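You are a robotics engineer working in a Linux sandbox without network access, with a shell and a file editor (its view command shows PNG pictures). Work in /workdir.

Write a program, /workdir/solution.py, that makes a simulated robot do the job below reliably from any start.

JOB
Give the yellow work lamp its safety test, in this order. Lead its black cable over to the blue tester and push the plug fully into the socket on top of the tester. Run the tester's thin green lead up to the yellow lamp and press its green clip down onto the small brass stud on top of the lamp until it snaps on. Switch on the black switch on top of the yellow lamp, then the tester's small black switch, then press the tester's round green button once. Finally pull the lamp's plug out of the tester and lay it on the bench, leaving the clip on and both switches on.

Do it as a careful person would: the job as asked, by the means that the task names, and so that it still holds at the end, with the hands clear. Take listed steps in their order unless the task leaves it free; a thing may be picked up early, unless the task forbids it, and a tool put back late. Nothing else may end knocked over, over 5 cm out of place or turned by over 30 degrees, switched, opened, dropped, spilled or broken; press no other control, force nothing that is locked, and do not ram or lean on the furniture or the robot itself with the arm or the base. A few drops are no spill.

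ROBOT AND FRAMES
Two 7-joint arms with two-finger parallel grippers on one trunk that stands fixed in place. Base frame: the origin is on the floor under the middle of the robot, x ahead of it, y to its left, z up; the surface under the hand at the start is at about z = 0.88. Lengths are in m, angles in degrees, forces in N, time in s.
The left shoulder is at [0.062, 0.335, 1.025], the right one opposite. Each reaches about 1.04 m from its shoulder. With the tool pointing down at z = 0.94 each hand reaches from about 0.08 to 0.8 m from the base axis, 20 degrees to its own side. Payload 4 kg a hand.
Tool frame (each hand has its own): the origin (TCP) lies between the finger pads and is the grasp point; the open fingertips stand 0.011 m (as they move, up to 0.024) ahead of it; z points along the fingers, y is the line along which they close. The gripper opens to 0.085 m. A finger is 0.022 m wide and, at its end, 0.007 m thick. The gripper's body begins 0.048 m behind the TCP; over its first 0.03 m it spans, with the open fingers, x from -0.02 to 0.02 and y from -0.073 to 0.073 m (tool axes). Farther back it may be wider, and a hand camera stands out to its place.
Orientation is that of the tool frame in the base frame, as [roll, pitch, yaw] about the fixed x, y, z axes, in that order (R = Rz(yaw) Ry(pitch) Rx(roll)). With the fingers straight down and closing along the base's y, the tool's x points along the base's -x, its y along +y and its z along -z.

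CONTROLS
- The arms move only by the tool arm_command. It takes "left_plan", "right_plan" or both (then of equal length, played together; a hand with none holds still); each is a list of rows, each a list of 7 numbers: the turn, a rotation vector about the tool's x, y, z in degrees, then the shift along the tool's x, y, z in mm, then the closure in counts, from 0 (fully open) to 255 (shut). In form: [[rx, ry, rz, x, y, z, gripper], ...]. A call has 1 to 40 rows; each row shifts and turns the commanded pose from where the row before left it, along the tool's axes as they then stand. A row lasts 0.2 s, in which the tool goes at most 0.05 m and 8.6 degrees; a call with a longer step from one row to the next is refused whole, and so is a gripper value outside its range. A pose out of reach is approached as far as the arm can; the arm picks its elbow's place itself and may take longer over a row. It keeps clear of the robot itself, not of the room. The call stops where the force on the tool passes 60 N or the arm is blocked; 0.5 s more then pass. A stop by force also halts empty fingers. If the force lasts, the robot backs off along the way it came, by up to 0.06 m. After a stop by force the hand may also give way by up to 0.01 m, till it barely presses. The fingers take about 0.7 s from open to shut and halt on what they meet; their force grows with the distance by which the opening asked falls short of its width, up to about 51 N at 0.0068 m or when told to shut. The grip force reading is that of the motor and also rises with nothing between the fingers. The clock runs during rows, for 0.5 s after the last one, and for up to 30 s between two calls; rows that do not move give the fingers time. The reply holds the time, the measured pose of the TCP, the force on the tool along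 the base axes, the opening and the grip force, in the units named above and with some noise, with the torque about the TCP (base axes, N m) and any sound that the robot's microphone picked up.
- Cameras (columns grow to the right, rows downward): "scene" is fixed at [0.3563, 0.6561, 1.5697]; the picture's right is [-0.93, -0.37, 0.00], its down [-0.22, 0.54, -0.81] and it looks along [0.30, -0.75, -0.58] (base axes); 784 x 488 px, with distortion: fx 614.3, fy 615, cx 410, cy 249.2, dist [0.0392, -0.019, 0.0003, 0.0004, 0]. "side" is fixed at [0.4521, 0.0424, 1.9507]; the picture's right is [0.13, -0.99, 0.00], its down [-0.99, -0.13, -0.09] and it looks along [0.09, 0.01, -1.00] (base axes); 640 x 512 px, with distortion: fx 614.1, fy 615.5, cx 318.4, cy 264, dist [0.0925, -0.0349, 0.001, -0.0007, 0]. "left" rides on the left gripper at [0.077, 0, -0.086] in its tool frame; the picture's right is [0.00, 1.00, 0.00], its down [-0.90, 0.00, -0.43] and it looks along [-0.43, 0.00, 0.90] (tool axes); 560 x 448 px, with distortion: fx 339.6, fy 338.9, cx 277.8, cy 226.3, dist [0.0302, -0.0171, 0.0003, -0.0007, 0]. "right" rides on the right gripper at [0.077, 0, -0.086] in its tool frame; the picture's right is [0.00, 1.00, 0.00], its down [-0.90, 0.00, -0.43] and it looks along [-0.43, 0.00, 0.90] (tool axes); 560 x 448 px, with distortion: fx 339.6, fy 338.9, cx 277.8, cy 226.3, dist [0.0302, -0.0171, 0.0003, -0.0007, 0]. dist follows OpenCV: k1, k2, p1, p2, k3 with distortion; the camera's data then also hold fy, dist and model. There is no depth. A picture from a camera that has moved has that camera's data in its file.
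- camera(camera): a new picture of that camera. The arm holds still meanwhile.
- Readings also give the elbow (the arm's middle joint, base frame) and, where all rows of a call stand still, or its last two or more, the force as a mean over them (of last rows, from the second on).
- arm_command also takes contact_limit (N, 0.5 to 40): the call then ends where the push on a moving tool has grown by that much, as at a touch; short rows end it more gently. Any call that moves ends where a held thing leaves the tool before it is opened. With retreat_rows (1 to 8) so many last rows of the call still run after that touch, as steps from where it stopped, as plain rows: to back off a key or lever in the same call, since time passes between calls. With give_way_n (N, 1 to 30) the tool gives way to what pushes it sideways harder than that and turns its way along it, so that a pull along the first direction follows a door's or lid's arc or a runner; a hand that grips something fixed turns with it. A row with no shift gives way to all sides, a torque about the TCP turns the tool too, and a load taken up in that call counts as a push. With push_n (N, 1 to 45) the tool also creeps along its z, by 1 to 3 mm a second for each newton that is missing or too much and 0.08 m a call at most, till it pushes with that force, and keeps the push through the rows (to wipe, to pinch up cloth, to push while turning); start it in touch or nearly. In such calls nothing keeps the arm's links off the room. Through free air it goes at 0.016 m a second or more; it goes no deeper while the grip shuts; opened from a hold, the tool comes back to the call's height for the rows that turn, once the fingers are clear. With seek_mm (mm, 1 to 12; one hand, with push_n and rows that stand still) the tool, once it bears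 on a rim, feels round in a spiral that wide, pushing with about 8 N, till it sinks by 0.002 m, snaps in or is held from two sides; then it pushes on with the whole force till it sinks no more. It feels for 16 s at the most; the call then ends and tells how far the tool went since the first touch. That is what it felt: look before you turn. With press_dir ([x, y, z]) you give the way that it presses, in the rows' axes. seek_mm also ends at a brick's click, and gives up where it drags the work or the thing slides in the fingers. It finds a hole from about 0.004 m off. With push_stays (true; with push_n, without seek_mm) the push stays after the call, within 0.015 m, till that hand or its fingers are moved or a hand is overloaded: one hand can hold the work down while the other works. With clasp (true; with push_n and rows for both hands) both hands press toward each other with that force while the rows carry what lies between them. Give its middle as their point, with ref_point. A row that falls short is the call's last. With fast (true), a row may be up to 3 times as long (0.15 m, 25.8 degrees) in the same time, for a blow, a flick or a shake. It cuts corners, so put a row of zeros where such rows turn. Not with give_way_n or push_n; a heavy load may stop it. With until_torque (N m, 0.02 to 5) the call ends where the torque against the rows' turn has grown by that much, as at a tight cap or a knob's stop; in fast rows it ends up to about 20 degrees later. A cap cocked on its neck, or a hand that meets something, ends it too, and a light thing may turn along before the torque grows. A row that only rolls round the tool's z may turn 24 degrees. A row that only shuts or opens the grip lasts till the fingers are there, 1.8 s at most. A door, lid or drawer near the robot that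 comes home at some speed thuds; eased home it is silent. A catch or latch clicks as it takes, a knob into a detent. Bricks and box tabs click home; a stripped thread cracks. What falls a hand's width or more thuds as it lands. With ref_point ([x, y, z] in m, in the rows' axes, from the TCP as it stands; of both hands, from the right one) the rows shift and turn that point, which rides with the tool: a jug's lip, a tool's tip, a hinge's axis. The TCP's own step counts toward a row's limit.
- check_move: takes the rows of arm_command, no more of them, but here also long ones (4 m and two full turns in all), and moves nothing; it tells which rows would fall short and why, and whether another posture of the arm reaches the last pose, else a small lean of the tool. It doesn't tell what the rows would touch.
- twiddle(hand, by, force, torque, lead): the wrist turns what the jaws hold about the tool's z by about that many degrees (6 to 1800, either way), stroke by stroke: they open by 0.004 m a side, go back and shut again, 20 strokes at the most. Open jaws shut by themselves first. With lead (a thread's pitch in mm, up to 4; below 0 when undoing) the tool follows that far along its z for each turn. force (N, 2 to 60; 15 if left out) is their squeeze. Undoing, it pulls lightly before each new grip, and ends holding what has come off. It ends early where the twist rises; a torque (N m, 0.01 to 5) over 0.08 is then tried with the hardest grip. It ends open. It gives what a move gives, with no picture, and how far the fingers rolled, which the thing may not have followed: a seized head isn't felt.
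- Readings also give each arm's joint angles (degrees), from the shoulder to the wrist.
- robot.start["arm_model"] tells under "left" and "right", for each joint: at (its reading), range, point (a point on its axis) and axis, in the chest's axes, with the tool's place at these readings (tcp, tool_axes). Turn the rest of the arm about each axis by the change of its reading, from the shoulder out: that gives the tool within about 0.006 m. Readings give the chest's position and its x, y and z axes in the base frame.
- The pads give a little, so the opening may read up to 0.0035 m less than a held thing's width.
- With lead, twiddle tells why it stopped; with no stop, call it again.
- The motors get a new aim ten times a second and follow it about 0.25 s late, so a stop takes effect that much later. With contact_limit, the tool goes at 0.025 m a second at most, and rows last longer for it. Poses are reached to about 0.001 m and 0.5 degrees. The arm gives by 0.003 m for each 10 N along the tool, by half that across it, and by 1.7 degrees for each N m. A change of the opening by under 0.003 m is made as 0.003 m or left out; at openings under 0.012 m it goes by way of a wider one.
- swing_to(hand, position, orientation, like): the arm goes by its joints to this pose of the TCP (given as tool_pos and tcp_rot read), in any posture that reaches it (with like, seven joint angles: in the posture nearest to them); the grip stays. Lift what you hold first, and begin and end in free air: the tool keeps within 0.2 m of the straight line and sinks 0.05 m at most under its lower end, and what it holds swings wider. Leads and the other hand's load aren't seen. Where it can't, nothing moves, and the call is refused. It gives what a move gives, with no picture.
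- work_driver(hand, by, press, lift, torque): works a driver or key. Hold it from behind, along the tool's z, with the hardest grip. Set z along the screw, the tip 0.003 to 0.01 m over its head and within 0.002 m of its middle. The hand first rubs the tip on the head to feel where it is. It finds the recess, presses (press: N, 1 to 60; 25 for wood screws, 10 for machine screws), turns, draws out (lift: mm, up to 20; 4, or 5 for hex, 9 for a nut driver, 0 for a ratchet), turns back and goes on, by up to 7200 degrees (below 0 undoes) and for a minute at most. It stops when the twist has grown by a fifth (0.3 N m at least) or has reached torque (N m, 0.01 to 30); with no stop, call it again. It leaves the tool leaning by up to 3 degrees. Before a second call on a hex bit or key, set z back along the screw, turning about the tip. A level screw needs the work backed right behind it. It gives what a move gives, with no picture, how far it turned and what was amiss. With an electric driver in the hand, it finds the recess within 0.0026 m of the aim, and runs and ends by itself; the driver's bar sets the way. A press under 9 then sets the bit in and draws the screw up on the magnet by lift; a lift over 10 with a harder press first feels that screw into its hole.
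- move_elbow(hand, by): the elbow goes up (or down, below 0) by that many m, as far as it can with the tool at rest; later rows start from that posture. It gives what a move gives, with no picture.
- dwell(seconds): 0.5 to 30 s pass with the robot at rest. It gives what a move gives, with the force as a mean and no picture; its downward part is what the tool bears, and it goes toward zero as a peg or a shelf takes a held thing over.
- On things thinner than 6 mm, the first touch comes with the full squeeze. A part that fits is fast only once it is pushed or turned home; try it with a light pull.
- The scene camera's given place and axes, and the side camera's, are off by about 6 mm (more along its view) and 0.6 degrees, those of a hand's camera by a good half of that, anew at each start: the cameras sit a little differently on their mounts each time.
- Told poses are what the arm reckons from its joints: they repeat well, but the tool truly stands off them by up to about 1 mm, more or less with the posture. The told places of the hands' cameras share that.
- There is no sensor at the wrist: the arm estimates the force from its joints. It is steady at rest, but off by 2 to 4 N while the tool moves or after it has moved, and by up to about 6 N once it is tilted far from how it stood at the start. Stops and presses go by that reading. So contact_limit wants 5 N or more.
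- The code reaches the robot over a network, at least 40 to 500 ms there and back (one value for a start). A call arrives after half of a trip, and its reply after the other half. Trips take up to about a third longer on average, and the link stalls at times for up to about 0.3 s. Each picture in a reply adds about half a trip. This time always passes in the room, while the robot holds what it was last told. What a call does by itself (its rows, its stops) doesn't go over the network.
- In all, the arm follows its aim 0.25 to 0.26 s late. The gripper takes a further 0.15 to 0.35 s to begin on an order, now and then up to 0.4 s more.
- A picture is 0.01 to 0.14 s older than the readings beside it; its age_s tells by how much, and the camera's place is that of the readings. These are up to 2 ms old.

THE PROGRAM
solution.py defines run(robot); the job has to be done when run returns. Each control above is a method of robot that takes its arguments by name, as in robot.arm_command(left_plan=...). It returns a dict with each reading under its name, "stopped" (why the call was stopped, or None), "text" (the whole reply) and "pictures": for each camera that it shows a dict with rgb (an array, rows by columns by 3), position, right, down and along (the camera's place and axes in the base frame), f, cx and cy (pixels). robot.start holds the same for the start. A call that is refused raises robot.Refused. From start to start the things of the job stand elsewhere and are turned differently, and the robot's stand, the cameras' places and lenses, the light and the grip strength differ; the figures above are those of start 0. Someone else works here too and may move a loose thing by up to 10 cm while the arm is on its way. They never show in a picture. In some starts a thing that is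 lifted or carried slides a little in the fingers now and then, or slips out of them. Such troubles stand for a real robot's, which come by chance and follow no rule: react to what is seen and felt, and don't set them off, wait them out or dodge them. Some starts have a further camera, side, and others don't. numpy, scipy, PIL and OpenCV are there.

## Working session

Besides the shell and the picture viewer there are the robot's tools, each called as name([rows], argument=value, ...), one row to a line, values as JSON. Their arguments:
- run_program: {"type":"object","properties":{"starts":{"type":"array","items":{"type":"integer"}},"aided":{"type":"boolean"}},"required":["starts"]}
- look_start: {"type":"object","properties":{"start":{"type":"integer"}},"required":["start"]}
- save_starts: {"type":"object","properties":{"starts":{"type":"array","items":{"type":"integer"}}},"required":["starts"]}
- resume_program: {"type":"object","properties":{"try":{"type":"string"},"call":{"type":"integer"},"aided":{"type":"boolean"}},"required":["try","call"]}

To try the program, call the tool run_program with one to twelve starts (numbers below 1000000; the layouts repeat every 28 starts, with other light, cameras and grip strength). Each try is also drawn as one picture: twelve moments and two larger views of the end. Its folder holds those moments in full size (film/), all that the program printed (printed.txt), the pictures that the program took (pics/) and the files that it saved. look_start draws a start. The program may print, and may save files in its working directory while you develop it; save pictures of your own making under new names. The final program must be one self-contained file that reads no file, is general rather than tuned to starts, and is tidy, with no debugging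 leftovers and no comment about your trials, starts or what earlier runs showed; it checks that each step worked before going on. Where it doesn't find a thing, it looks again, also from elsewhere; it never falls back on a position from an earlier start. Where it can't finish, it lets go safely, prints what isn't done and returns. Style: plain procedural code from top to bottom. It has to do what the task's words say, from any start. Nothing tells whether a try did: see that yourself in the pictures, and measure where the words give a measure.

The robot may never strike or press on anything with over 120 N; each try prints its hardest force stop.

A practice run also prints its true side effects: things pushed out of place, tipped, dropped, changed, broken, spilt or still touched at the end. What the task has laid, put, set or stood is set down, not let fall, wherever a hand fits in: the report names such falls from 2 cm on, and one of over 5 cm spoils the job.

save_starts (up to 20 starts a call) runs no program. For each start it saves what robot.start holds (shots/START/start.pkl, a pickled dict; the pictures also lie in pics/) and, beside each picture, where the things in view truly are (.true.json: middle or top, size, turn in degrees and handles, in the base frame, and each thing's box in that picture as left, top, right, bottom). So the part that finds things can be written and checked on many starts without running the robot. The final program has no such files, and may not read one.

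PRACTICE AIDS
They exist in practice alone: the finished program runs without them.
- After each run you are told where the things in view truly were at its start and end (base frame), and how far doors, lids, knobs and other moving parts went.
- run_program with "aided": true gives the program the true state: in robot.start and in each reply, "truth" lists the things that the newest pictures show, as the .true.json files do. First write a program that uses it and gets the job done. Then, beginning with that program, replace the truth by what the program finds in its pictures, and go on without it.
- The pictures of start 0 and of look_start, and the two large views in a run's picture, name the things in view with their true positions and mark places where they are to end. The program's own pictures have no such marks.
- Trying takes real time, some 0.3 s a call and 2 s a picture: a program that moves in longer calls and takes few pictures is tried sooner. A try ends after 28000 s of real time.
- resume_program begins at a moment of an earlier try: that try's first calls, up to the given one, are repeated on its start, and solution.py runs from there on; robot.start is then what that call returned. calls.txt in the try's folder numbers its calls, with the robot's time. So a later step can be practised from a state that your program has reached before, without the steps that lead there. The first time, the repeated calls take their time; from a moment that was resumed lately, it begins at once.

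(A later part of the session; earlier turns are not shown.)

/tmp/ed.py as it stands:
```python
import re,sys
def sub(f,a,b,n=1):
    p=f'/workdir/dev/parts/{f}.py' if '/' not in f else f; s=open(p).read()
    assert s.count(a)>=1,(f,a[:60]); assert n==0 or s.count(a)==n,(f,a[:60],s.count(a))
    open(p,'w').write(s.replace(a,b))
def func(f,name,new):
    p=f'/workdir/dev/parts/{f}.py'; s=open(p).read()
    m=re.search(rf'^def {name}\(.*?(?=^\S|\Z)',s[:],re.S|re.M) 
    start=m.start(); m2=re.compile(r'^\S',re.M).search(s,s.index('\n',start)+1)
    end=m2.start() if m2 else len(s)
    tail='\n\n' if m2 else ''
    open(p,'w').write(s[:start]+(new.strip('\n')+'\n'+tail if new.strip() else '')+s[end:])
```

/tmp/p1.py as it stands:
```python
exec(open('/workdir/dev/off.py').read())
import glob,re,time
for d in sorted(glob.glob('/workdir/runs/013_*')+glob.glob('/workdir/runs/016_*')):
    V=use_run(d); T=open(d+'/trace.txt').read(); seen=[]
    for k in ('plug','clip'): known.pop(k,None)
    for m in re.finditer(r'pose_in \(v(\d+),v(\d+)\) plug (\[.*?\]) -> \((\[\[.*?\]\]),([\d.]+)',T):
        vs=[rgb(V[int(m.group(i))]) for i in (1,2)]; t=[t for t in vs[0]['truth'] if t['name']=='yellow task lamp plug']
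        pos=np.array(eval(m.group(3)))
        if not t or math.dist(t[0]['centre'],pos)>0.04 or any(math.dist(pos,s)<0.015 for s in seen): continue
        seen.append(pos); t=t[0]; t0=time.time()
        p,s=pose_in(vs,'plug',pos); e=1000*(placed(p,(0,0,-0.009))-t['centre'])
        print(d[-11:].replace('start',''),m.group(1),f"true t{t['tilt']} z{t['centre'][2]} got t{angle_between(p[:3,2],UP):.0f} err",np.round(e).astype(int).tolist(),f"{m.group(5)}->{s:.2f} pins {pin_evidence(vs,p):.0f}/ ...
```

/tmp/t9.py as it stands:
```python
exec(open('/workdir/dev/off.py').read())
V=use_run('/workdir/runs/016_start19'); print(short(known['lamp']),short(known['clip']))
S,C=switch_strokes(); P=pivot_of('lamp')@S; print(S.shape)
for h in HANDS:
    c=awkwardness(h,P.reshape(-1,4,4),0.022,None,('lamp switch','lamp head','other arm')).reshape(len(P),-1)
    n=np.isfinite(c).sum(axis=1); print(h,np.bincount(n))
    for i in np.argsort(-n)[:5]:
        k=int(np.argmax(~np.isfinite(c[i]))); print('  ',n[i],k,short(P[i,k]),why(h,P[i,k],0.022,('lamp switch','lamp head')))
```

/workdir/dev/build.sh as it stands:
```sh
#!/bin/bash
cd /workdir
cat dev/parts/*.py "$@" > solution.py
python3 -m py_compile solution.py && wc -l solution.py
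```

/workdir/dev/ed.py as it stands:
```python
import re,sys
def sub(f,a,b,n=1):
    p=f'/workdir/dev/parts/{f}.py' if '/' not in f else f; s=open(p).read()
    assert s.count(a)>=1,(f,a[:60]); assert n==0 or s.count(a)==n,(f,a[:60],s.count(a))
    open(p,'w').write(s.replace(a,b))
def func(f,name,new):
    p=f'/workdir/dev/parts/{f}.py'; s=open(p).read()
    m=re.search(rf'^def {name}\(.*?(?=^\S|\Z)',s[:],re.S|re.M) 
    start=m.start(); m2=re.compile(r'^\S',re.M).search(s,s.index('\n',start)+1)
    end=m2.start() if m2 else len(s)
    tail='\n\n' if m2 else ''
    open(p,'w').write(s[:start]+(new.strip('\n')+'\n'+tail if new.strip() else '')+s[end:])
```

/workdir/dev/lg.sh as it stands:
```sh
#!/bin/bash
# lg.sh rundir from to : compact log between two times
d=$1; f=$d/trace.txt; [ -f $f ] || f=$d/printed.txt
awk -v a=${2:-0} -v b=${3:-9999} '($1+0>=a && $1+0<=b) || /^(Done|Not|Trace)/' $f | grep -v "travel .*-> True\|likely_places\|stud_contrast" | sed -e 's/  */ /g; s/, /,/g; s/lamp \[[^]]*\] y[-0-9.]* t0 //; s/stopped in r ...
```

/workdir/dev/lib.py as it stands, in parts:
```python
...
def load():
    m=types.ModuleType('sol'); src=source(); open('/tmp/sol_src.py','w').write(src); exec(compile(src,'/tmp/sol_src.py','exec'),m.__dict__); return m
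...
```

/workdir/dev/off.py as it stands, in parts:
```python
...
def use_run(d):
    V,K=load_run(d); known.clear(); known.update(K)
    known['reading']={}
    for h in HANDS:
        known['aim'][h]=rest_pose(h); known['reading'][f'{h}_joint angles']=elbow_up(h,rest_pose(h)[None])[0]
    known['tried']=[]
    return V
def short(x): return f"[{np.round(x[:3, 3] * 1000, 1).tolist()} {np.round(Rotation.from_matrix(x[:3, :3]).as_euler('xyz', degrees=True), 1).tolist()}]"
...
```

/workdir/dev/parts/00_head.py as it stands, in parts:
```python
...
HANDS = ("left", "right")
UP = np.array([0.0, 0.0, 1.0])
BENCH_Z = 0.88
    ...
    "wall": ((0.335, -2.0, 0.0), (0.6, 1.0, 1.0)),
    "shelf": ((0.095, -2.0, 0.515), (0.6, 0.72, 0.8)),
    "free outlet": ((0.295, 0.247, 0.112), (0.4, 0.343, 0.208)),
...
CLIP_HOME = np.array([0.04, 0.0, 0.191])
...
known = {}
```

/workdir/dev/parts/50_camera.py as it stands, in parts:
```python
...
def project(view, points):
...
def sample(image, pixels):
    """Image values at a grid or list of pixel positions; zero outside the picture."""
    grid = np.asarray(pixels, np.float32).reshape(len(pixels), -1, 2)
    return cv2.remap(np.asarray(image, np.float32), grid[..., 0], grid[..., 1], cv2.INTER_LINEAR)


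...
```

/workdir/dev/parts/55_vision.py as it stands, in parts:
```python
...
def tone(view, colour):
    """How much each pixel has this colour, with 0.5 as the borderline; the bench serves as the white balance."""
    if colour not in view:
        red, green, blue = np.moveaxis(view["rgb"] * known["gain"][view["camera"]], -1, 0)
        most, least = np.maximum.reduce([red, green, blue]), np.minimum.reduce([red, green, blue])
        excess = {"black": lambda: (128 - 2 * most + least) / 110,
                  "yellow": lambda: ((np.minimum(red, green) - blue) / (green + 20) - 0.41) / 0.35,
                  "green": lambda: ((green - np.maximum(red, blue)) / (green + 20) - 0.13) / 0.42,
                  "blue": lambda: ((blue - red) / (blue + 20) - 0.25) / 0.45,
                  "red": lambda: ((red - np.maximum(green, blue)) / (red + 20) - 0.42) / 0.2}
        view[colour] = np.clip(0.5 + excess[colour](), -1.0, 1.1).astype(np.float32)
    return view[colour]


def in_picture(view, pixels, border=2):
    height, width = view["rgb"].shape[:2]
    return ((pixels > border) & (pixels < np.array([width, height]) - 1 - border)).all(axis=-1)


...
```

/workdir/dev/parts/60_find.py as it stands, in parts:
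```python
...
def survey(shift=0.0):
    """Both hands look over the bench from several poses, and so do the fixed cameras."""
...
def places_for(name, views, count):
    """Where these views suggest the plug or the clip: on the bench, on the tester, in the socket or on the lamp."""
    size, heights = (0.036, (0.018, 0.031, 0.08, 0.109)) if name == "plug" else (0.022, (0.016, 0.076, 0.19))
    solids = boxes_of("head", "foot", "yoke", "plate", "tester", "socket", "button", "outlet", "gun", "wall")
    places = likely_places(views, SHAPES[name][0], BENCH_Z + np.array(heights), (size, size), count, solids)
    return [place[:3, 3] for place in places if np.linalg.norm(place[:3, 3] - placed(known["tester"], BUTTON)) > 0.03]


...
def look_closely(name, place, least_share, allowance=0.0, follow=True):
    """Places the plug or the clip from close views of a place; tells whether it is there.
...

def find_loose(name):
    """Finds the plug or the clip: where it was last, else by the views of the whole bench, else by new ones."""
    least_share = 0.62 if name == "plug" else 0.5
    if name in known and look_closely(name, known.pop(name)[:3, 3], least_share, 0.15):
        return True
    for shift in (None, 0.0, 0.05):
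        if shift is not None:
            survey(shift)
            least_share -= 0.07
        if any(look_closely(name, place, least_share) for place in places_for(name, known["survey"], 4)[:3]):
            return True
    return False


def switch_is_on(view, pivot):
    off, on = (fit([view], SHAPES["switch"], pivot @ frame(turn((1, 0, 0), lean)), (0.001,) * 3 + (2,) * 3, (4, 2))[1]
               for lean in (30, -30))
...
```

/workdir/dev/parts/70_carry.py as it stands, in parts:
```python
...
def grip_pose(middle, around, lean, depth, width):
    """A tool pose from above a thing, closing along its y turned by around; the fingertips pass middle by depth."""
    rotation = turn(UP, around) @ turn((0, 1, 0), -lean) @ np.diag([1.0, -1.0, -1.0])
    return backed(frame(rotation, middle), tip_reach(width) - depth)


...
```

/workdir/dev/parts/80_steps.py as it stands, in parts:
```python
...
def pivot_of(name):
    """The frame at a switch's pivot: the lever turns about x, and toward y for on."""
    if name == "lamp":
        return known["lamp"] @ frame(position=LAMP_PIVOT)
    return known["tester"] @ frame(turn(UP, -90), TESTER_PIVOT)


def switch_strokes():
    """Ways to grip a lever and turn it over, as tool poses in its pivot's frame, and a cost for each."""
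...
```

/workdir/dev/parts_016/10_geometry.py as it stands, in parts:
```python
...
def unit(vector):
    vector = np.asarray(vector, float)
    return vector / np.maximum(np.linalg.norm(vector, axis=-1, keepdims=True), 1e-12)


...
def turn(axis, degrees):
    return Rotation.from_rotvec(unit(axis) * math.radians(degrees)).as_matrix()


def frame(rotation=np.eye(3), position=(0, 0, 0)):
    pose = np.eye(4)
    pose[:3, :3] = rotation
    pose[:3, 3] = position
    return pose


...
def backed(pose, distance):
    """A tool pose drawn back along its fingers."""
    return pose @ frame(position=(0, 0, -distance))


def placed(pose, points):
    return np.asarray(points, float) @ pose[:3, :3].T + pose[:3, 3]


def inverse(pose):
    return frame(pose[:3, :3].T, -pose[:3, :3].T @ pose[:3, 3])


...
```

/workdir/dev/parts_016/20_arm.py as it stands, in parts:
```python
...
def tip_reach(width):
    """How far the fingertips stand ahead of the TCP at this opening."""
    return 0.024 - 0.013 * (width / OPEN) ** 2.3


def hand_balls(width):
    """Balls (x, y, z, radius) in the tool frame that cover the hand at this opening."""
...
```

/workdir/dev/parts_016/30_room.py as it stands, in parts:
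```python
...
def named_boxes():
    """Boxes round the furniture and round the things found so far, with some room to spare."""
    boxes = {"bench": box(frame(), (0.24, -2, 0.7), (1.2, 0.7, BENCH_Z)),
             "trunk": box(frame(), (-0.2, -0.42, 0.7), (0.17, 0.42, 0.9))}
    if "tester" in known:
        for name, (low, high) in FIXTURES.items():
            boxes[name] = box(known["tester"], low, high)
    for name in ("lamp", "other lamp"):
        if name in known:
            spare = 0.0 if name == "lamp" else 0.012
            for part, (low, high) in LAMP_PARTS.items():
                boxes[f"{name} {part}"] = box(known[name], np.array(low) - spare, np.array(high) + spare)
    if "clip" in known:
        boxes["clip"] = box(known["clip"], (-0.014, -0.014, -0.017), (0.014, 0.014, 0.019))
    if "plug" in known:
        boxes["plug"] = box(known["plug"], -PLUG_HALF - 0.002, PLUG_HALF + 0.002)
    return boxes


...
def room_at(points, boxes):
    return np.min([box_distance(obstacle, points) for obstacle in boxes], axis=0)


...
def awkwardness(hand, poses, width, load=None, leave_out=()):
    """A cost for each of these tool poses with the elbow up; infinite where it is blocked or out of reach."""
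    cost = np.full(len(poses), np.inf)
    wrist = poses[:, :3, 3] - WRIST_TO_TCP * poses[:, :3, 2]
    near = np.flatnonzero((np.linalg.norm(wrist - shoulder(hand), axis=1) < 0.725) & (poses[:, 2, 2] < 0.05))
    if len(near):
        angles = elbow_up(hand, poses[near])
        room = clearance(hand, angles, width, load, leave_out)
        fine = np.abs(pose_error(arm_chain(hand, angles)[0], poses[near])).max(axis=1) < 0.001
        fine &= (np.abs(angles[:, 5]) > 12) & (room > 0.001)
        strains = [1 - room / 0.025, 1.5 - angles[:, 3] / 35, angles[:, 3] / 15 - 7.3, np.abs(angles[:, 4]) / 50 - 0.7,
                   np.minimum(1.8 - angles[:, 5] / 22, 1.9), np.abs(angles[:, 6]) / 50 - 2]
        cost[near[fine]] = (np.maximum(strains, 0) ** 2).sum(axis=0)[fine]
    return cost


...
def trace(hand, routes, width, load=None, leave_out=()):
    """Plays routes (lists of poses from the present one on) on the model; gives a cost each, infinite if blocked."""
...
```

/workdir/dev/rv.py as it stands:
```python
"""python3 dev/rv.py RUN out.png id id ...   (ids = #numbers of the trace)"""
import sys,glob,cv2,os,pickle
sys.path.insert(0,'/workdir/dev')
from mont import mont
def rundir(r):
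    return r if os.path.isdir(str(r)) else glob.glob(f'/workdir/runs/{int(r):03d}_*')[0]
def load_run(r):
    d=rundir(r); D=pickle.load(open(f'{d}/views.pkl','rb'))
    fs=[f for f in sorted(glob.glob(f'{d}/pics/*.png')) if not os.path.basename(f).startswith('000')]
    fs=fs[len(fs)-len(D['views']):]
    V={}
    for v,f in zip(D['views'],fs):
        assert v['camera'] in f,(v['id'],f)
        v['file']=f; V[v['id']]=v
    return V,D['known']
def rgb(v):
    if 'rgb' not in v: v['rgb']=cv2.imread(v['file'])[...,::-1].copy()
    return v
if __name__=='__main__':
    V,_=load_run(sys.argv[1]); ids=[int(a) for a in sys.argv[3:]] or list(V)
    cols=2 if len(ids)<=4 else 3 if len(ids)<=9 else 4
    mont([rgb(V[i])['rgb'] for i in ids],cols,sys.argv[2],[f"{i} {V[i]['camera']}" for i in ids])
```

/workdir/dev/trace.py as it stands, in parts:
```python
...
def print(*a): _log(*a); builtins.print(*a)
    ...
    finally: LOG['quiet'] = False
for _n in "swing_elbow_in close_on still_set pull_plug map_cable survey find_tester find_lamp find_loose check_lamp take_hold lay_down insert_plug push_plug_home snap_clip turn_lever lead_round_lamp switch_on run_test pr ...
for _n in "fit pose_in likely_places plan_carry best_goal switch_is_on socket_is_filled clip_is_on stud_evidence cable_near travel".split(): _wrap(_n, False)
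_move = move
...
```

View /tmp/a.png

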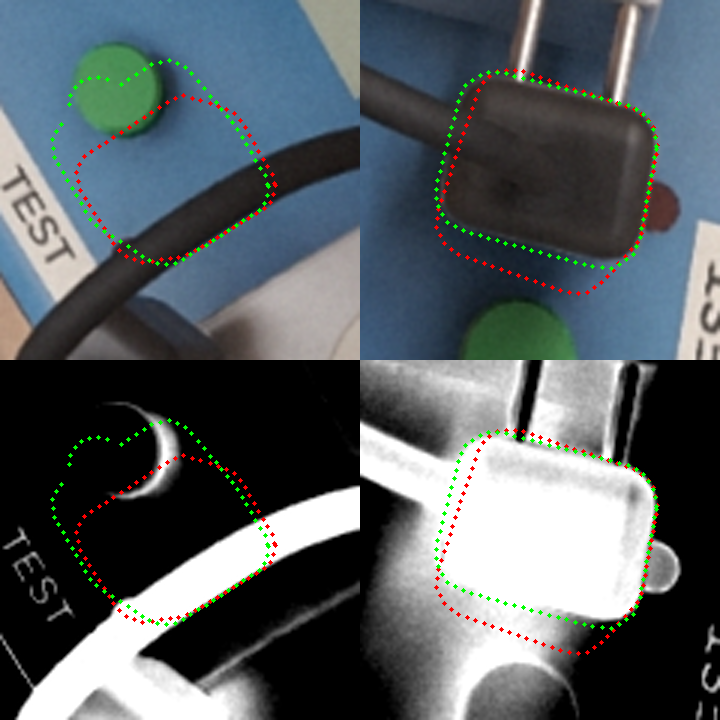

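```bash
cd /workdir; python3 - <<'E'
import sys; sys.path.insert(0,'/workdir/dev')
from ed import *
sub('55_vision','(128 - 2 * most + least) / 110','(128 - 2 * most + least - 2 * np.maximum(blue - red - 10, 0)) / 110')
E
python3 /tmp/p1.py | awk '{print $1,$2,$4,$7,$9,$10,$11,$12,$16}' | awk '{split($8,a,"->"); if (a[2]-a[1]>0.015 || a[1]-a[2]>0.015 || $9=="BAD") print}'; grep -n "survey" runs/016_start7/trace.txt | head; W=120 dev/lg.sh runs/016_start7 84 104 | grep -v "arm_c\|move_\|swing " | head -30
```

```text
013_19 48 t1 t64 [-3, 9, 8] 0.456->0.46 BAD
013_27 120 t50 t19 [3, 8, -3] 0.743->0.74 BAD
016_15 246 t90 t99 [18, -5, -3] 0.255->0.26 BAD
4:  17.4  survey 0.000
27:  30.2  survey -> None cpu 1.8
Done: find the tester and the lamp
 84.7 push_plug_home -> True
 84.7 insert_plug -> True cpu 0.9
 84.7 #43 pic left plug [0.527,-0.195,1.049] y-48.0 t28 lamp [0.55,0.272,0.967] y169.0 t0
 84.7 #44 pic right plug [0.526,-0.195,1.049] y-48.0 t28 lamp [0.55,0.272,0.967] y169.0 t0
 84.7 fit (v43,v44) [[551.9,-194.1,1004.9] [1.7,-1,-89.2]] (16,10,6..5) -> ([[553.2,-195.8,999.4] [1.6,-0.7,-88]],0.063)
 84.7 socket_is_filled (v43,v44) -> False
 84.7 find_loose plug
 95.9 #48 pic right plug [0.497,-0.17,0.994] y22.0 t92 lamp [0.55,0.272,0.967] y169.0 t0
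 101.7 ELBOW OFF 0.063 predicted [53,51,5,56,45,108,-122]
 103.2 #51 pic right plug [0.522,-0.131,0.967] y2.0 t110 clip [0.47,0.12,0.897] y-90.0 t0
 103.2 pose_in (v48,v51) plug [0.53,-0.12,0.96] -> ([[523.4,-119.4,955.6] [82.9,8,178.7]],0.250)
 103.2 pose_in (v48,v51) plug [0.635,-0.145,0.96] -> ([[651.3,-146,931.7] [56.9,4.3,99.3]],0.322)
 103.2 socket_is_filled (v48,v51) -> False
Not done: plug the lamp into the tester
Not done: snap the clip onto the stud
Not done: switch the lamp on
Not done: switch the tester on
Not done: press the test button
Not done: unplug the lamp and lay the plug on the bench
Not done: see that the clip and both switches are still on
```

```bash
cd /workdir; python3 - <<'E'
exec(open('/workdir/dev/off.py').read())
V=use_run('/workdir/runs/016_start19'); print(short(known['tester']),short(known['other lamp']))
vs=[rgb(v) for v in V.values() if v['camera'] in('scene','side')][:2]
ims=[]
for v in vs:
    im=v['rgb'].copy()
    for z,col in ((0.515,(255,0,0)),(0.545,(0,255,0))):
        pts=placed(known['tester'],[(0.095,y,z) for y in np.arange(-0.8,0.72,0.02)])
        for q in project(v,pts): cv2.circle(im,tuple(q.astype(int)),1,col,-1)
    ims.append(cv2.copyMakeBorder(im,0,512-im.shape[0],0,0,0))
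cv2.imwrite('/tmp/a.png',np.hstack(ims)[...,::-1])
E
```

```text
[[549.0, -194.0, 879.9] [-0.1, -0.0, 0.0]] [[605.0, 425.0, 880.0] [0.0, 0.0, 90.0]]
```

View /tmp/a.png

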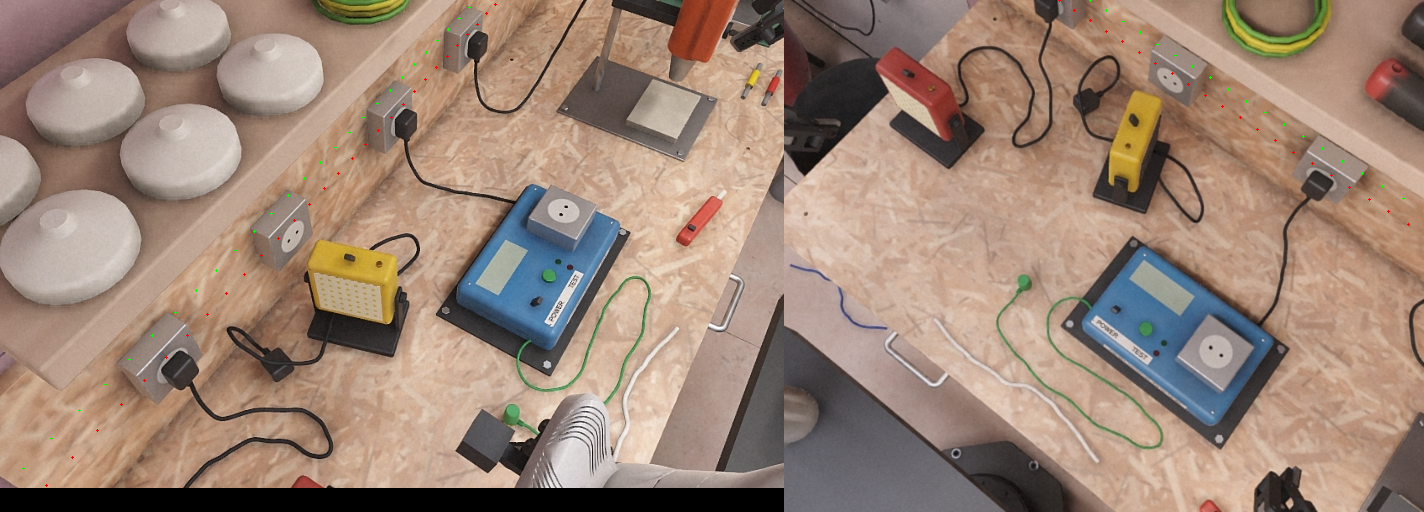

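```bash
cd /workdir; cat > /tmp/sh.py <<'E'
exec(open('/workdir/dev/off.py').read())
import glob
xs=np.arange(0.06,0.2,0.002); zs=np.arange(0.48,0.62,0.002); ys=np.arange(-0.4,0.66,0.01)
tot={'scene':0,'side':0}; maps=[]
for d in sorted(glob.glob('/workdir/runs/016_*')+glob.glob('/workdir/runs/013_*')):
    V=use_run(d); m={}
    for v in [v for v in V.values() if v['camera'] in('scene','side')][:2]:
        if v['camera'] in m: continue
        rgb(v); P=np.stack(np.broadcast_arrays(xs[:,None,None],ys[None,None],zs[None,:,None]),-1)
        px=project(v,placed(known['tester'],P)); ok=in_picture(v,px,3)
        t=unit(px[:,:,-1]-px[:,:,0])[:,:,None]; n=t[...,::-1]*[1,-1]
        g=v['rgb'].astype(np.float32)
        a=sample(g,(px+1.2*n).reshape(-1,len(ys),2)); b=sample(g,(px-1.2*n).reshape(-1,len(ys),2))
        df=((a-b).reshape(*ok.shape,3)*ok[...,None]).sum(2)/np.maximum(ok.sum(2),20)[...,None]
        m[v['camera']]=np.abs(df).sum(-1); tot[v['camera']]=tot[v['camera']]+m[v['camera']]/m[v['camera']].max()
    im=np.zeros((len(xs),len(zs),3))
    for k,c in (('scene',2),('side',1)):
        if k in m: im[...,c]=np.clip(m[k]/30,0,1)
    maps.append(cv2.resize((im.transpose(1,0,2)[::-1]*255).astype(np.uint8),None,fx=3,fy=3,interpolation=0))
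h,w=maps[0].shape[:2]
for im in maps:
    for x in (0.1,0.14,0.18): cv2.line(im,(int((x-0.06)*1500),0),(int((x-0.06)*1500),h),(200,80,0),1)
    for z in (0.5,0.54,0.58): cv2.line(im,(0,h-int((z-0.48)*1500)),(w,h-int((z-0.48)*1500)),(200,80,0),1)
maps=[cv2.copyMakeBorder(m,2,2,2,2,0,value=(255,255,255)) for m in maps]
cv2.imwrite('/tmp/a.png',np.vstack([np.hstack(maps[i:i+6]) for i in range(0,18,6)]))
E
python3 /tmp/sh.py
```

```text
(no output)
```

View /tmp/a.png

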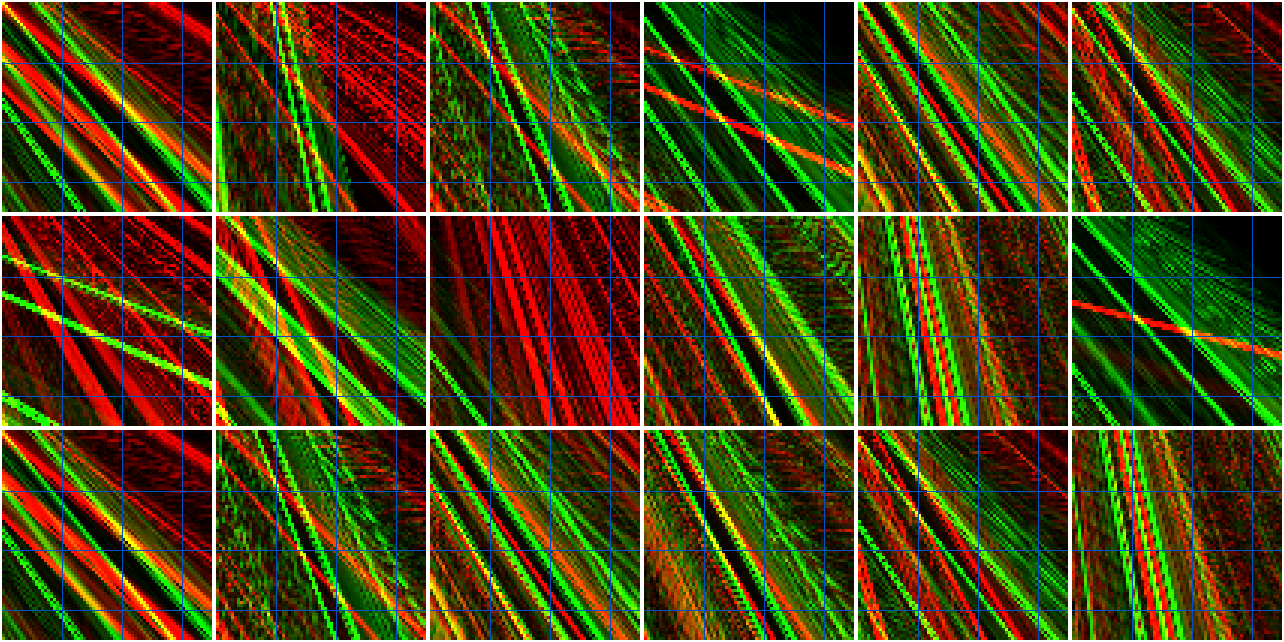

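```bash
cd /workdir; python3 - <<'E'
import sys; sys.path.insert(0,'/workdir/dev')
from ed import *
sub('00_head','(0.095, -2.0, 0.515)','(0.104, -2.0, 0.537)')
func('60_find','find_loose','''
def find_loose(name):
    """Finds the plug or the clip: where it was last, else by the views of the whole bench, else by new ones."""
    least_share, shifts = 0.62 if name == "plug" else 0.5, (None, 0.0, 0.05)
    if name in known:
        if look_closely(name, known.pop(name)[:3, 3], least_share, 0.15):
            return True
        shifts = (0.0, 0.05, -0.03)
    for shift in shifts:
        if shift is not None:
            survey(shift)
        if any(look_closely(name, place, least_share) for place in places_for(name, known["survey"], 4)[:3]):
            return True
        least_share -= 0.08
    return False
''')
E
python3 /tmp/t9.py | head -4
cat > /tmp/t10.py <<'E'
exec(open('/workdir/dev/off.py').read())
import glob
V=use_run('/workdir/runs/016_start19'); rng=np.random.default_rng(0); known.pop('plug',None)
S,C=switch_strokes(); bad=0
T=[]
for d in sorted(glob.glob('/workdir/shots/*/pics/*side.true.json')+glob.glob('/workdir/shots/*/pics/*scene.true.json')): T.append(d)
import json
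seen=set()
for f in T:
    s=int(f.split('/')[3])
    if s%28 in seen: continue
    J=json.load(open(f)); J=J['things'] if isinstance(J,dict) and 'things' in J else J
    N={t['name']:t for t in J}
    if s==0 and not seen: print(list(N))
    if not all(k in N for k in ('yellow task lamp','appliance tester')): continue
    seen.add(s%28); print(s,[ (k.split()[0]+k.split()[-1],N[k]['centre'][:2],N[k]['yaw'],N[k]['tilt']) for k in N if 'task lamp' in k and k!='red task lamp plug' or k=='appliance tester'])
E
python3 /tmp/t10.py | sed "s/'//g; s/, /,/g" | sort -n | cut -c1-200
```

```text
[[721.3, 58.0, 880.0] [-0.0, -0.0, -134.9]] [[693.1, 29.6, 1071.0] [0.0, 0.0, -110.0]]
(212, 6, 4, 4)
left [100  35  46  13  14   2   2]
   6 0 [[694.9, 112.3, 1080.9] [-132.0, -70.3, -117.7]] wrist 0.538 q [-7, 41, 0, 87, -89, 70, 141] room 0.007 other lamp switch ball 40
[yellow task lamp plug,test outlet on top of the appliance tester,yellow task lamp,yellow task lamp switch,appliance tester power switch,appliance tester test button,voltage pen switch,voltage pen,hea
[yellow task lamp plug,test outlet on top of the appliance tester,yellow task lamp,yellow task lamp switch,appliance tester power switch,appliance tester test button,voltage pen switch,voltage pen,hea
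```

```bash
cd /workdir; cat > /tmp/t10.py <<'E'
exec(open('/workdir/dev/off.py').read())
import glob,json
V=use_run('/workdir/runs/016_start19'); known.pop('plug',None)
S,C=switch_strokes(); LAY={}
for s in range(28):
    N={}
    for f in glob.glob(f'/workdir/shots/{s}/pics/*.true.json'):
        J=json.load(open(f)); J=J['things'] if isinstance(J,dict) and 'things' in J else J
        N.update({t['name']:t for t in J})
    if s==0: print(list(N)); print(N['test outlet on top of the appliance tester'])
    g=lambda t:t.get('centre') or t.get('top')
    so=g(N['test outlet on top of the appliance tester']); known['tester']=frame(position=(so[0],so[1],BENCH_Z))
    fr=lambda t:frame(turn(UP,t['yaw']),(*t['centre'][:2],BENCH_Z))
    red=[k for k in N if k.endswith('lamp') and 'yellow' not in k]
    known.pop('other lamp',None)
    if red: known['other lamp']=fr(N[red[0]])
    out=[]
    for flip in (0,180):
        known['lamp']=fr(N['yellow task lamp'])@frame(turn(UP,flip)); known['clip']=known['lamp']@frame(position=CLIP_HOME)
        P=pivot_of('lamp')@S
        c=np.concatenate([awkwardness(h,P.reshape(-1,4,4),0.022,None,('lamp switch','lamp head','other arm')).reshape(len(P),-1).mean(axis=1) for h in HANDS])
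        out.append((int(np.isfinite(c).sum()),round(float(c.min()),1)))
    p=N.get('yellow task lamp plug',{})
    print(s,so[:2],N['yellow task lamp']['centre'][:2],N['yellow task lamp']['yaw'],out,'plug',p.get('centre'),p.get('yaw'),p.get('tilt'))
E
python3 /tmp/t10.py | cut -c1-300
```

```text
['yellow task lamp plug', 'test outlet on top of the appliance tester', 'yellow task lamp', 'yellow task lamp switch', 'appliance tester power switch', 'appliance tester test button', 'voltage pen switch', 'voltage pen', 'heat gun dial', 'earth test lead', 'electrician bench second drawer', 'white f
{'name': 'test outlet on top of the appliance tester', 'centre': [0.6, -0.195, 0.958], 'size': [0.084, 0.084, 0.035], 'yaw': 90.0, 'tilt': 0, 'foot_top_z': [0.94, 0.975], 'box': [-10, 290, 62, 348]}
0 [0.6, -0.195] [0.613, 0.248] 11.0 [(39, 0.2), (12, 0.2)] plug [0.871, 0.069, 0.902] 174.0 15
1 [0.65, -0.195] [0.545, 0.397] 105.0 [(17, 0.4), (5, 1.2)] plug [0.926, 0.038, 0.902] -175.0 1
2 [0.55, -0.195] [0.548, 0.254] -26.0 [(55, 0.1), (3, 0.3)] plug [0.744, 0.128, 0.902] 169.0 3
3 [0.55, -0.195] [0.598, 0.276] 106.0 [(8, 0.6), (1, 0.9)] plug [0.685, 0.065, 0.902] -36.0 1
4 [0.55, -0.145] [0.614, 0.165] -173.0 [(5, 0.3), (31, 0.2)] plug [0.752, 0.047, 0.902] 173.0 1
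5 [0.55, -0.245] [0.434, 0.33] -139.0 [(26, 0.1), (35, 0.1)] plug [0.786, -0.051, 0.902] -103.0 2
6 [0.65, -0.195] [0.494, 0.356] -163.0 [(18, 0.1), (49, 0.1)] plug [0.901, 0.158, 0.901] -162.0 20
7 [0.55, -0.195] [0.55, 0.272] 169.0 [(10, 0.2), (51, 0.1)] plug [0.822, 0.161, 0.902] -116.0 0
8 [0.65, -0.195] [0.539, 0.28] 72.0 [(23, 0.3), (12, 0.3)] plug [0.879, 0.124, 0.902] 178.0 17
9 [0.65, -0.195] [0.503, 0.35] 1.0 [(50, 0.1), (19, 0.1)] plug [0.708, 0.065, 0.9] 81.0 27
10 [0.6, -0.245] [0.555, 0.208] 13.0 [(31, 0.1), (20, 0.1)] plug [0.792, -0.186, 0.9] -58.0 27
11 [0.65, -0.245] [0.882, 0.081] 83.0 [(0, inf), (2, 2.3)] plug [0.918, -0.083, 0.902] -173.0 2
12 [0.55, -0.145] [0.628, 0.284] 110.0 [(7, 0.8), (1, 2.1)] plug [0.788, 0.187, 0.902] 7.0 2
13 [0.55, -0.195] [0.61, 0.126] 88.0 [(12, 0.8), (1, 4.1)] plug [0.706, -0.009, 0.901] 52.0 18
14 [0.65, -0.245] [0.696, 0.152] 108.0 [(6, 1.0), (4, 1.0)] plug [0.794, -0.053, 0.902] 81.0 16
15 [0.6, -0.245] [0.718, 0.075] 167.0 [(2, 0.8), (27, 0.3)] plug [0.796, 0.187, 0.902] -40.0 1
16 [0.65, -0.195] [0.867, 0.073] 110.0 [(0, inf), (5, 2.1)] plug [0.748, 0.105, 0.902] 11.0 0
17 [0.55, -0.195] [0.553, 0.233] -173.0 [(10, 0.1), (44, 0.1)] plug [0.797, 0.086, 0.902] 80.0 1
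18 [0.65, -0.195] [0.55, 0.278] 0.0 [(50, 0.1), (18, 0.1)] plug [0.904, -0.046, 0.902] 156.0 17
19 [0.55, -0.195] [0.746, 0.103] -162.0 [(0, inf), (12, 0.7)] plug [0.792, 0.241, 0.902] 73.0 8
20 [0.55, -0.245] [0.765, 0.007] -55.0 [(10, 1.1), (0, inf)] plug [0.742, 0.139, 0.898] -145.0 70
21 [0.55, -0.195] [0.409, 0.338] 9.0 [(54, 0.1), (24, 0.1)] plug [0.813, -0.071, 0.902] 161.0 12
22 [0.6, -0.195] [0.846, 0.197] -6.0 [(4, 0.6), (0, inf)] plug [0.833, -0.133, 0.902] -99.0 1
23 [0.6, -0.195] [0.477, 0.39] 109.0 [(22, 0.5), (26, 0.2)] plug [0.782, -0.098, 0.902] -144.0 8
24 [0.6, -0.195] [0.664, 0.236] 126.0 [(4, 0.8), (8, 0.6)] plug [0.875, -0.052, 0.902] -24.0 7
25 [0.65, -0.245] [0.526, 0.259] 91.0 [(23, 0.4), (16, 0.1)] plug [0.9, -0.088, 0.902] -109.0 0
26 [0.55, -0.245] [0.529, 0.165] -178.0 [(13, 0.1), (44, 0.1)] plug [0.735, 0.128, 0.902] -115.0 2
27 [0.6, -0.195] [0.498, 0.218] 169.0 [(20, 0.1), (50, 0.1)] plug [0.865, 0.073, 0.902] 24.0 7
```

```bash
cd /workdir; python3 - <<'E'
import sys; sys.path.insert(0,'/workdir/dev')
from ed import *
func('80_steps','switch_strokes','''
def switch_strokes(name):
    """Ways to grip a lever and turn it over that keep off the case under it, as tool poses, and a cost for each."""
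    corners = [(x, y, tip_reach(0.02), 0.0015) for x in (-0.011, 0.011) for y in (-0.019, 0.019)]
    balls = np.vstack([corners, hand_balls(0.022)])
    case = [named_boxes()["lamp head" if name == "lamp" else "tester"]]
    strokes, costs = [], []
    for around, lean, end in itertools.product(range(0, 360, 15), range(-90, 91, 6), (-15, -5)):
        leans = pivot_of(name) @ np.array([frame(turn((1, 0, 0), angle)) for angle in np.linspace(30, end, 4)])
        for height in np.arange(0.012, 0.0211, 0.001):
            stroke = leans @ grip_pose((0, 0, height), around, lean, 0.007, 0.01)
            centres = balls[:, :3] @ stroke[:, :3, :3].transpose(0, 2, 1) + stroke[:, None, :3, 3]
            if (room_at(centres, case) > balls[:, 3]).all():
                strokes.append([backed(stroke[0], 0.035), *stroke, backed(stroke[-1], 0.02)])
                costs.append(100 * height + abs(math.sin(math.radians(2 * around))) / 2 + (end + 15) / 5)
                break
    return inverse(pivot_of(name)) @ np.array(strokes), np.array(costs)
''')
sub('80_steps','switch_strokes()','switch_strokes(name)')
sub('30_room','(-0.014, -0.014, -0.017), (0.014, 0.014, 0.019)','(-0.0115, -0.0115, -0.017), (0.0115, 0.0115, 0.018)')
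sub('30_room','(poses[:, 2, 2] < 0.05)','(poses[:, 2, 2] < 0.3)')
E
sed -i 's/^S,C=switch_strokes(); LAY={}/import time; t=time.time(); S,C=switch_strokes("lamp"); print(len(S),time.time()-t)/; s/for flip in (0,180)/for flip in (0,)/; s/    if s==0: print.*//' /tmp/t10.py
sed -i 's/out.append((int(np.isfinite(c).sum()),round(float(c.min()),1)))/c=c+np.r_[C,C]; i=int(np.argmin(c)); out.append((int(np.isfinite(c).sum()),round(float(c.min()),1),HANDS[i\/\/len(S)],short(S[i%len(S),1]),round(float(turn_between(S[i%len(S),1],S[i%len(S),4])))))/; s/,.plug.,p.get.*/)/' /tmp/t10.py; time python3 /tmp/t10.py | cut -c1-200
```

```text
824 0.8548529148101807
0 [0.6, -0.195] [0.613, 0.248] 11.0 [(187, 2.2, 'left', '[[-3.5, -18.8, 32.5] [-149.4, -10.4, -6.1]]', 45)]
1 [0.65, -0.195] [0.545, 0.397] 105.0 [(71, 2.5, 'left', '[[-4.2, -9.0, 30.2] [-165.5, -3.3, -64.3]]', 45)]
2 [0.55, -0.195] [0.548, 0.254] -26.0 [(270, 2.1, 'left', '[[-1.8, -18.4, 31.9] [-149.9, -5.2, -3.0]]', 45)]
3 [0.55, -0.195] [0.598, 0.276] 106.0 [(41, 2.8, 'left', '[[-6.3, -5.2, 30.8] [164.5, 20.7, 111.0]]', 45)]
4 [0.55, -0.145] [0.614, 0.165] -173.0 [(46, 2.3, 'left', '[[1.8, -18.4, 31.9] [149.9, -5.2, -177.0]]', 45)]
5 [0.55, -0.245] [0.434, 0.33] -139.0 [(152, 2.0, 'left', '[[-0.0, -18.0, 31.1] [150.0, 0.0, 180.0]]', 45)]
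6 [0.65, -0.195] [0.494, 0.356] -163.0 [(121, 2.0, 'left', '[[-0.0, -18.0, 31.1] [150.0, 0.0, 180.0]]', 45)]
7 [0.55, -0.195] [0.55, 0.272] 169.0 [(56, 2.0, 'left', '[[-0.0, -18.0, 31.1] [150.0, 0.0, 180.0]]', 45)]
8 [0.65, -0.195] [0.539, 0.28] 72.0 [(103, 2.5, 'left', '[[-4.9, -12.0, 30.5] [-159.3, -1.7, -49.7]]', 45)]
9 [0.65, -0.195] [0.503, 0.35] 1.0 [(289, 2.0, 'left', '[[-0.0, -18.0, 31.1] [-150.0, 0.0, 0.0]]', 45)]
10 [0.6, -0.245] [0.555, 0.208] 13.0 [(167, 2.1, 'left', '[[-1.8, -18.4, 31.9] [-149.9, -5.2, -3.0]]', 45)]
11 [0.65, -0.245] [0.882, 0.081] 83.0 [(4, 5.1, 'left', '[[-4.4, 4.1, 25.5] [165.0, 60.0, 90.0]]', 45)]
12 [0.55, -0.145] [0.628, 0.284] 110.0 [(32, 2.9, 'left', '[[-6.8, -4.2, 31.0] [163.8, 26.5, 109.2]]', 45)]
13 [0.55, -0.195] [0.61, 0.126] 88.0 [(63, 2.7, 'left', '[[-5.7, -6.3, 30.5] [-165.0, -14.9, -67.4]]', 45)]
14 [0.65, -0.245] [0.696, 0.152] 108.0 [(36, 3.4, 'left', '[[-8.0, -1.1, 29.7] [159.8, 43.6, 102.3]]', 45)]
15 [0.6, -0.245] [0.718, 0.075] 167.0 [(6, 2.9, 'left', '[[6.6, -16.7, 32.5] [150.2, -13.5, -155.2]]', 45)]
16 [0.65, -0.195] [0.867, 0.073] 110.0 [(3, 6.7, 'right', '[[-8.4, 1.2, 27.0] [154.4, 54.7, 95.2]]', 35)]
17 [0.55, -0.195] [0.553, 0.233] -173.0 [(86, 2.0, 'left', '[[-0.0, -18.0, 31.1] [150.0, 0.0, 180.0]]', 45)]
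18 [0.65, -0.195] [0.55, 0.278] 0.0 [(282, 2.0, 'left', '[[-0.0, -18.0, 31.1] [-150.0, 0.0, 0.0]]', 45)]
19 [0.55, -0.195] [0.746, 0.103] -162.0 [(12, 3.4, 'left', '[[-4.2, -24.6, 11.5] [34.0, 76.6, 110.2]]', 45)]
20 [0.55, -0.245] [0.765, 0.007] -55.0 [(75, 3.2, 'left', '[[-3.8, -25.0, 15.0] [96.5, 82.5, 173.5]]', 45)]
21 [0.55, -0.195] [0.409, 0.338] 9.0 [(292, 2.0, 'left', '[[-0.0, -18.0, 31.1] [-150.0, 0.0, 0.0]]', 45)]
22 [0.6, -0.195] [0.846, 0.197] -6.0 [(34, 3.0, 'left', '[[-9.7, -7.1, 31.6] [-156.0, -29.5, -61.5]]', 45)]
23 [0.6, -0.195] [0.477, 0.39] 109.0 [(91, 2.5, 'left', '[[-4.9, -12.0, 30.5] [-159.3, -1.7, -49.7]]', 45)]
24 [0.6, -0.195] [0.664, 0.236] 126.0 [(27, 3.3, 'left', '[[-8.0, -1.1, 29.7] [159.8, 43.6, 102.3]]', 45)]
25 [0.65, -0.245] [0.526, 0.259] 91.0 [(96, 2.5, 'left', '[[-4.2, -9.0, 30.2] [-165.5, -3.3, -64.3]]', 45)]
26 [0.55, -0.245] [0.529, 0.165] -178.0 [(96, 2.0, 'left', '[[-0.0, -18.0, 31.1] [150.0, 0.0, 180.0]]', 45)]
27 [0.6, -0.195] [0.498, 0.218] 169.0 [(129, 2.0, 'left', '[[-0.0, -18.0, 31.1] [150.0, 0.0, 180.0]]', 45)]
real	0m18.780s
user	0m18.728s
sys	0m0.244s
```

```bash
cd /workdir; python3 - <<'E'
import sys; sys.path.insert(0,'/workdir/dev')
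from ed import *
sub('80_steps','''            stroke = leans @ grip_pose((0, 0, height), around, lean, 0.007, 0.01)
''','''            stroke = leans @ grip_pose((0, 0, height), around, lean, 0.007, 0.01)
            stroke = np.array([backed(stroke[0], 0.035), *stroke, backed(stroke[-1], 0.02)])
''')
sub('80_steps','strokes.append([backed(stroke[0], 0.035), *stroke, backed(stroke[-1], 0.02)])','strokes.append(stroke)')
sub('dev/trace.py','"fit pose_in','"fit pose_in')
E
sed -i 's/for _n in "swing_elbow_in close_on/for _n in "check_hold swing_elbow_in close_on/' dev/trace.py; dev/build.sh dev/trace.py; python3 -c "import solution"; cat > dev/res.sh <<'E'
#!/bin/bash
# res.sh 017 : one line per run
for d in /workdir/runs/$1_*; do echo "$(basename $d) t=$(grep -a '^ *[0-9]' $d/trace.txt | tail -1 | awk '{print $1}') done=$(grep -c '^Done' $d/trace.txt) grips=$(grep -c 'close_on ->' $d/trace.txt) surveys=$(grep -c 'survey ->' $d/trace.txt) levers=$(grep -c 'turn_lever ->' $d/trace.txt) stops=$(grep -c 'passed\|blocked' $d/trace.txt) $(grep -a 'Giving' $d/trace.txt)"; done
E
chmod +x dev/res.sh; dev/res.sh 016; cat dev/grips.py
```

```text
1880 solution.py
016_start1 t=368.3 done=8 grips=6 surveys=1 levers=4 stops=1 
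016_start15 t=586.1 done=6 grips=9 surveys=4 levers=2 stops=1 
016_start19 t=153.5 done=3 grips=2 surveys=1 levers=0 stops=1 
016_start2 t=234.0 done=8 grips=3 surveys=1 levers=2 stops=0 
016_start20 t=256.3 done=1 grips=9 surveys=1 levers=0 stops=0 
016_start3 t=234.3 done=8 grips=3 surveys=1 levers=2 stops=0 
016_start4 t=518.2 done=1 grips=7 surveys=3 levers=0 stops=0 
016_start5 t=209.2 done=8 grips=3 surveys=1 levers=2 stops=0 
016_start6 t=254.3 done=7 grips=3 surveys=1 levers=2 stops=1 
016_start7 t=478.1 done=1 grips=8 surveys=1 levers=0 stops=1 
016_start8 t=266.0 done=8 grips=4 surveys=1 levers=2 stops=1 
016_start9 t=260.6 done=8 grips=3 surveys=1 levers=2 stops=1 
import sys,re,glob
for f in sorted(sum((glob.glob(f'/workdir/runs/{a}*/trace.txt') for a in sys.argv[1:]),[])):
    L=open(f).read().split('\n'); print(f.split('/')[-2])
    for i,l in enumerate(L):
        m=re.search(r'close_on (left|right) (\w+) \[\[.*?\] (\[.*?\])\] \[\[.*?\] (\[.*?\])\]',l)
        if m:
            j=next(k for k in range(i+1,len(L)) if 'close_on ->' in L[k])
            ws=[re.search(r' w ([\d.]+)',x).group(1) for x in L[i:j] if ' w 0' in x]
            sh=[x.split(',')[-1] for x in L[i:j] if ' fit ' in x]
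            print('  ',l.split()[0],m.group(1),m.group(2),m.group(4),'skew' if m.group(3)!=m.group(4) else '',sh,ws[1:2],'STOP' if any('stopped' in x for x in L[i:j]) else '',L[j].split('->')[1])
```

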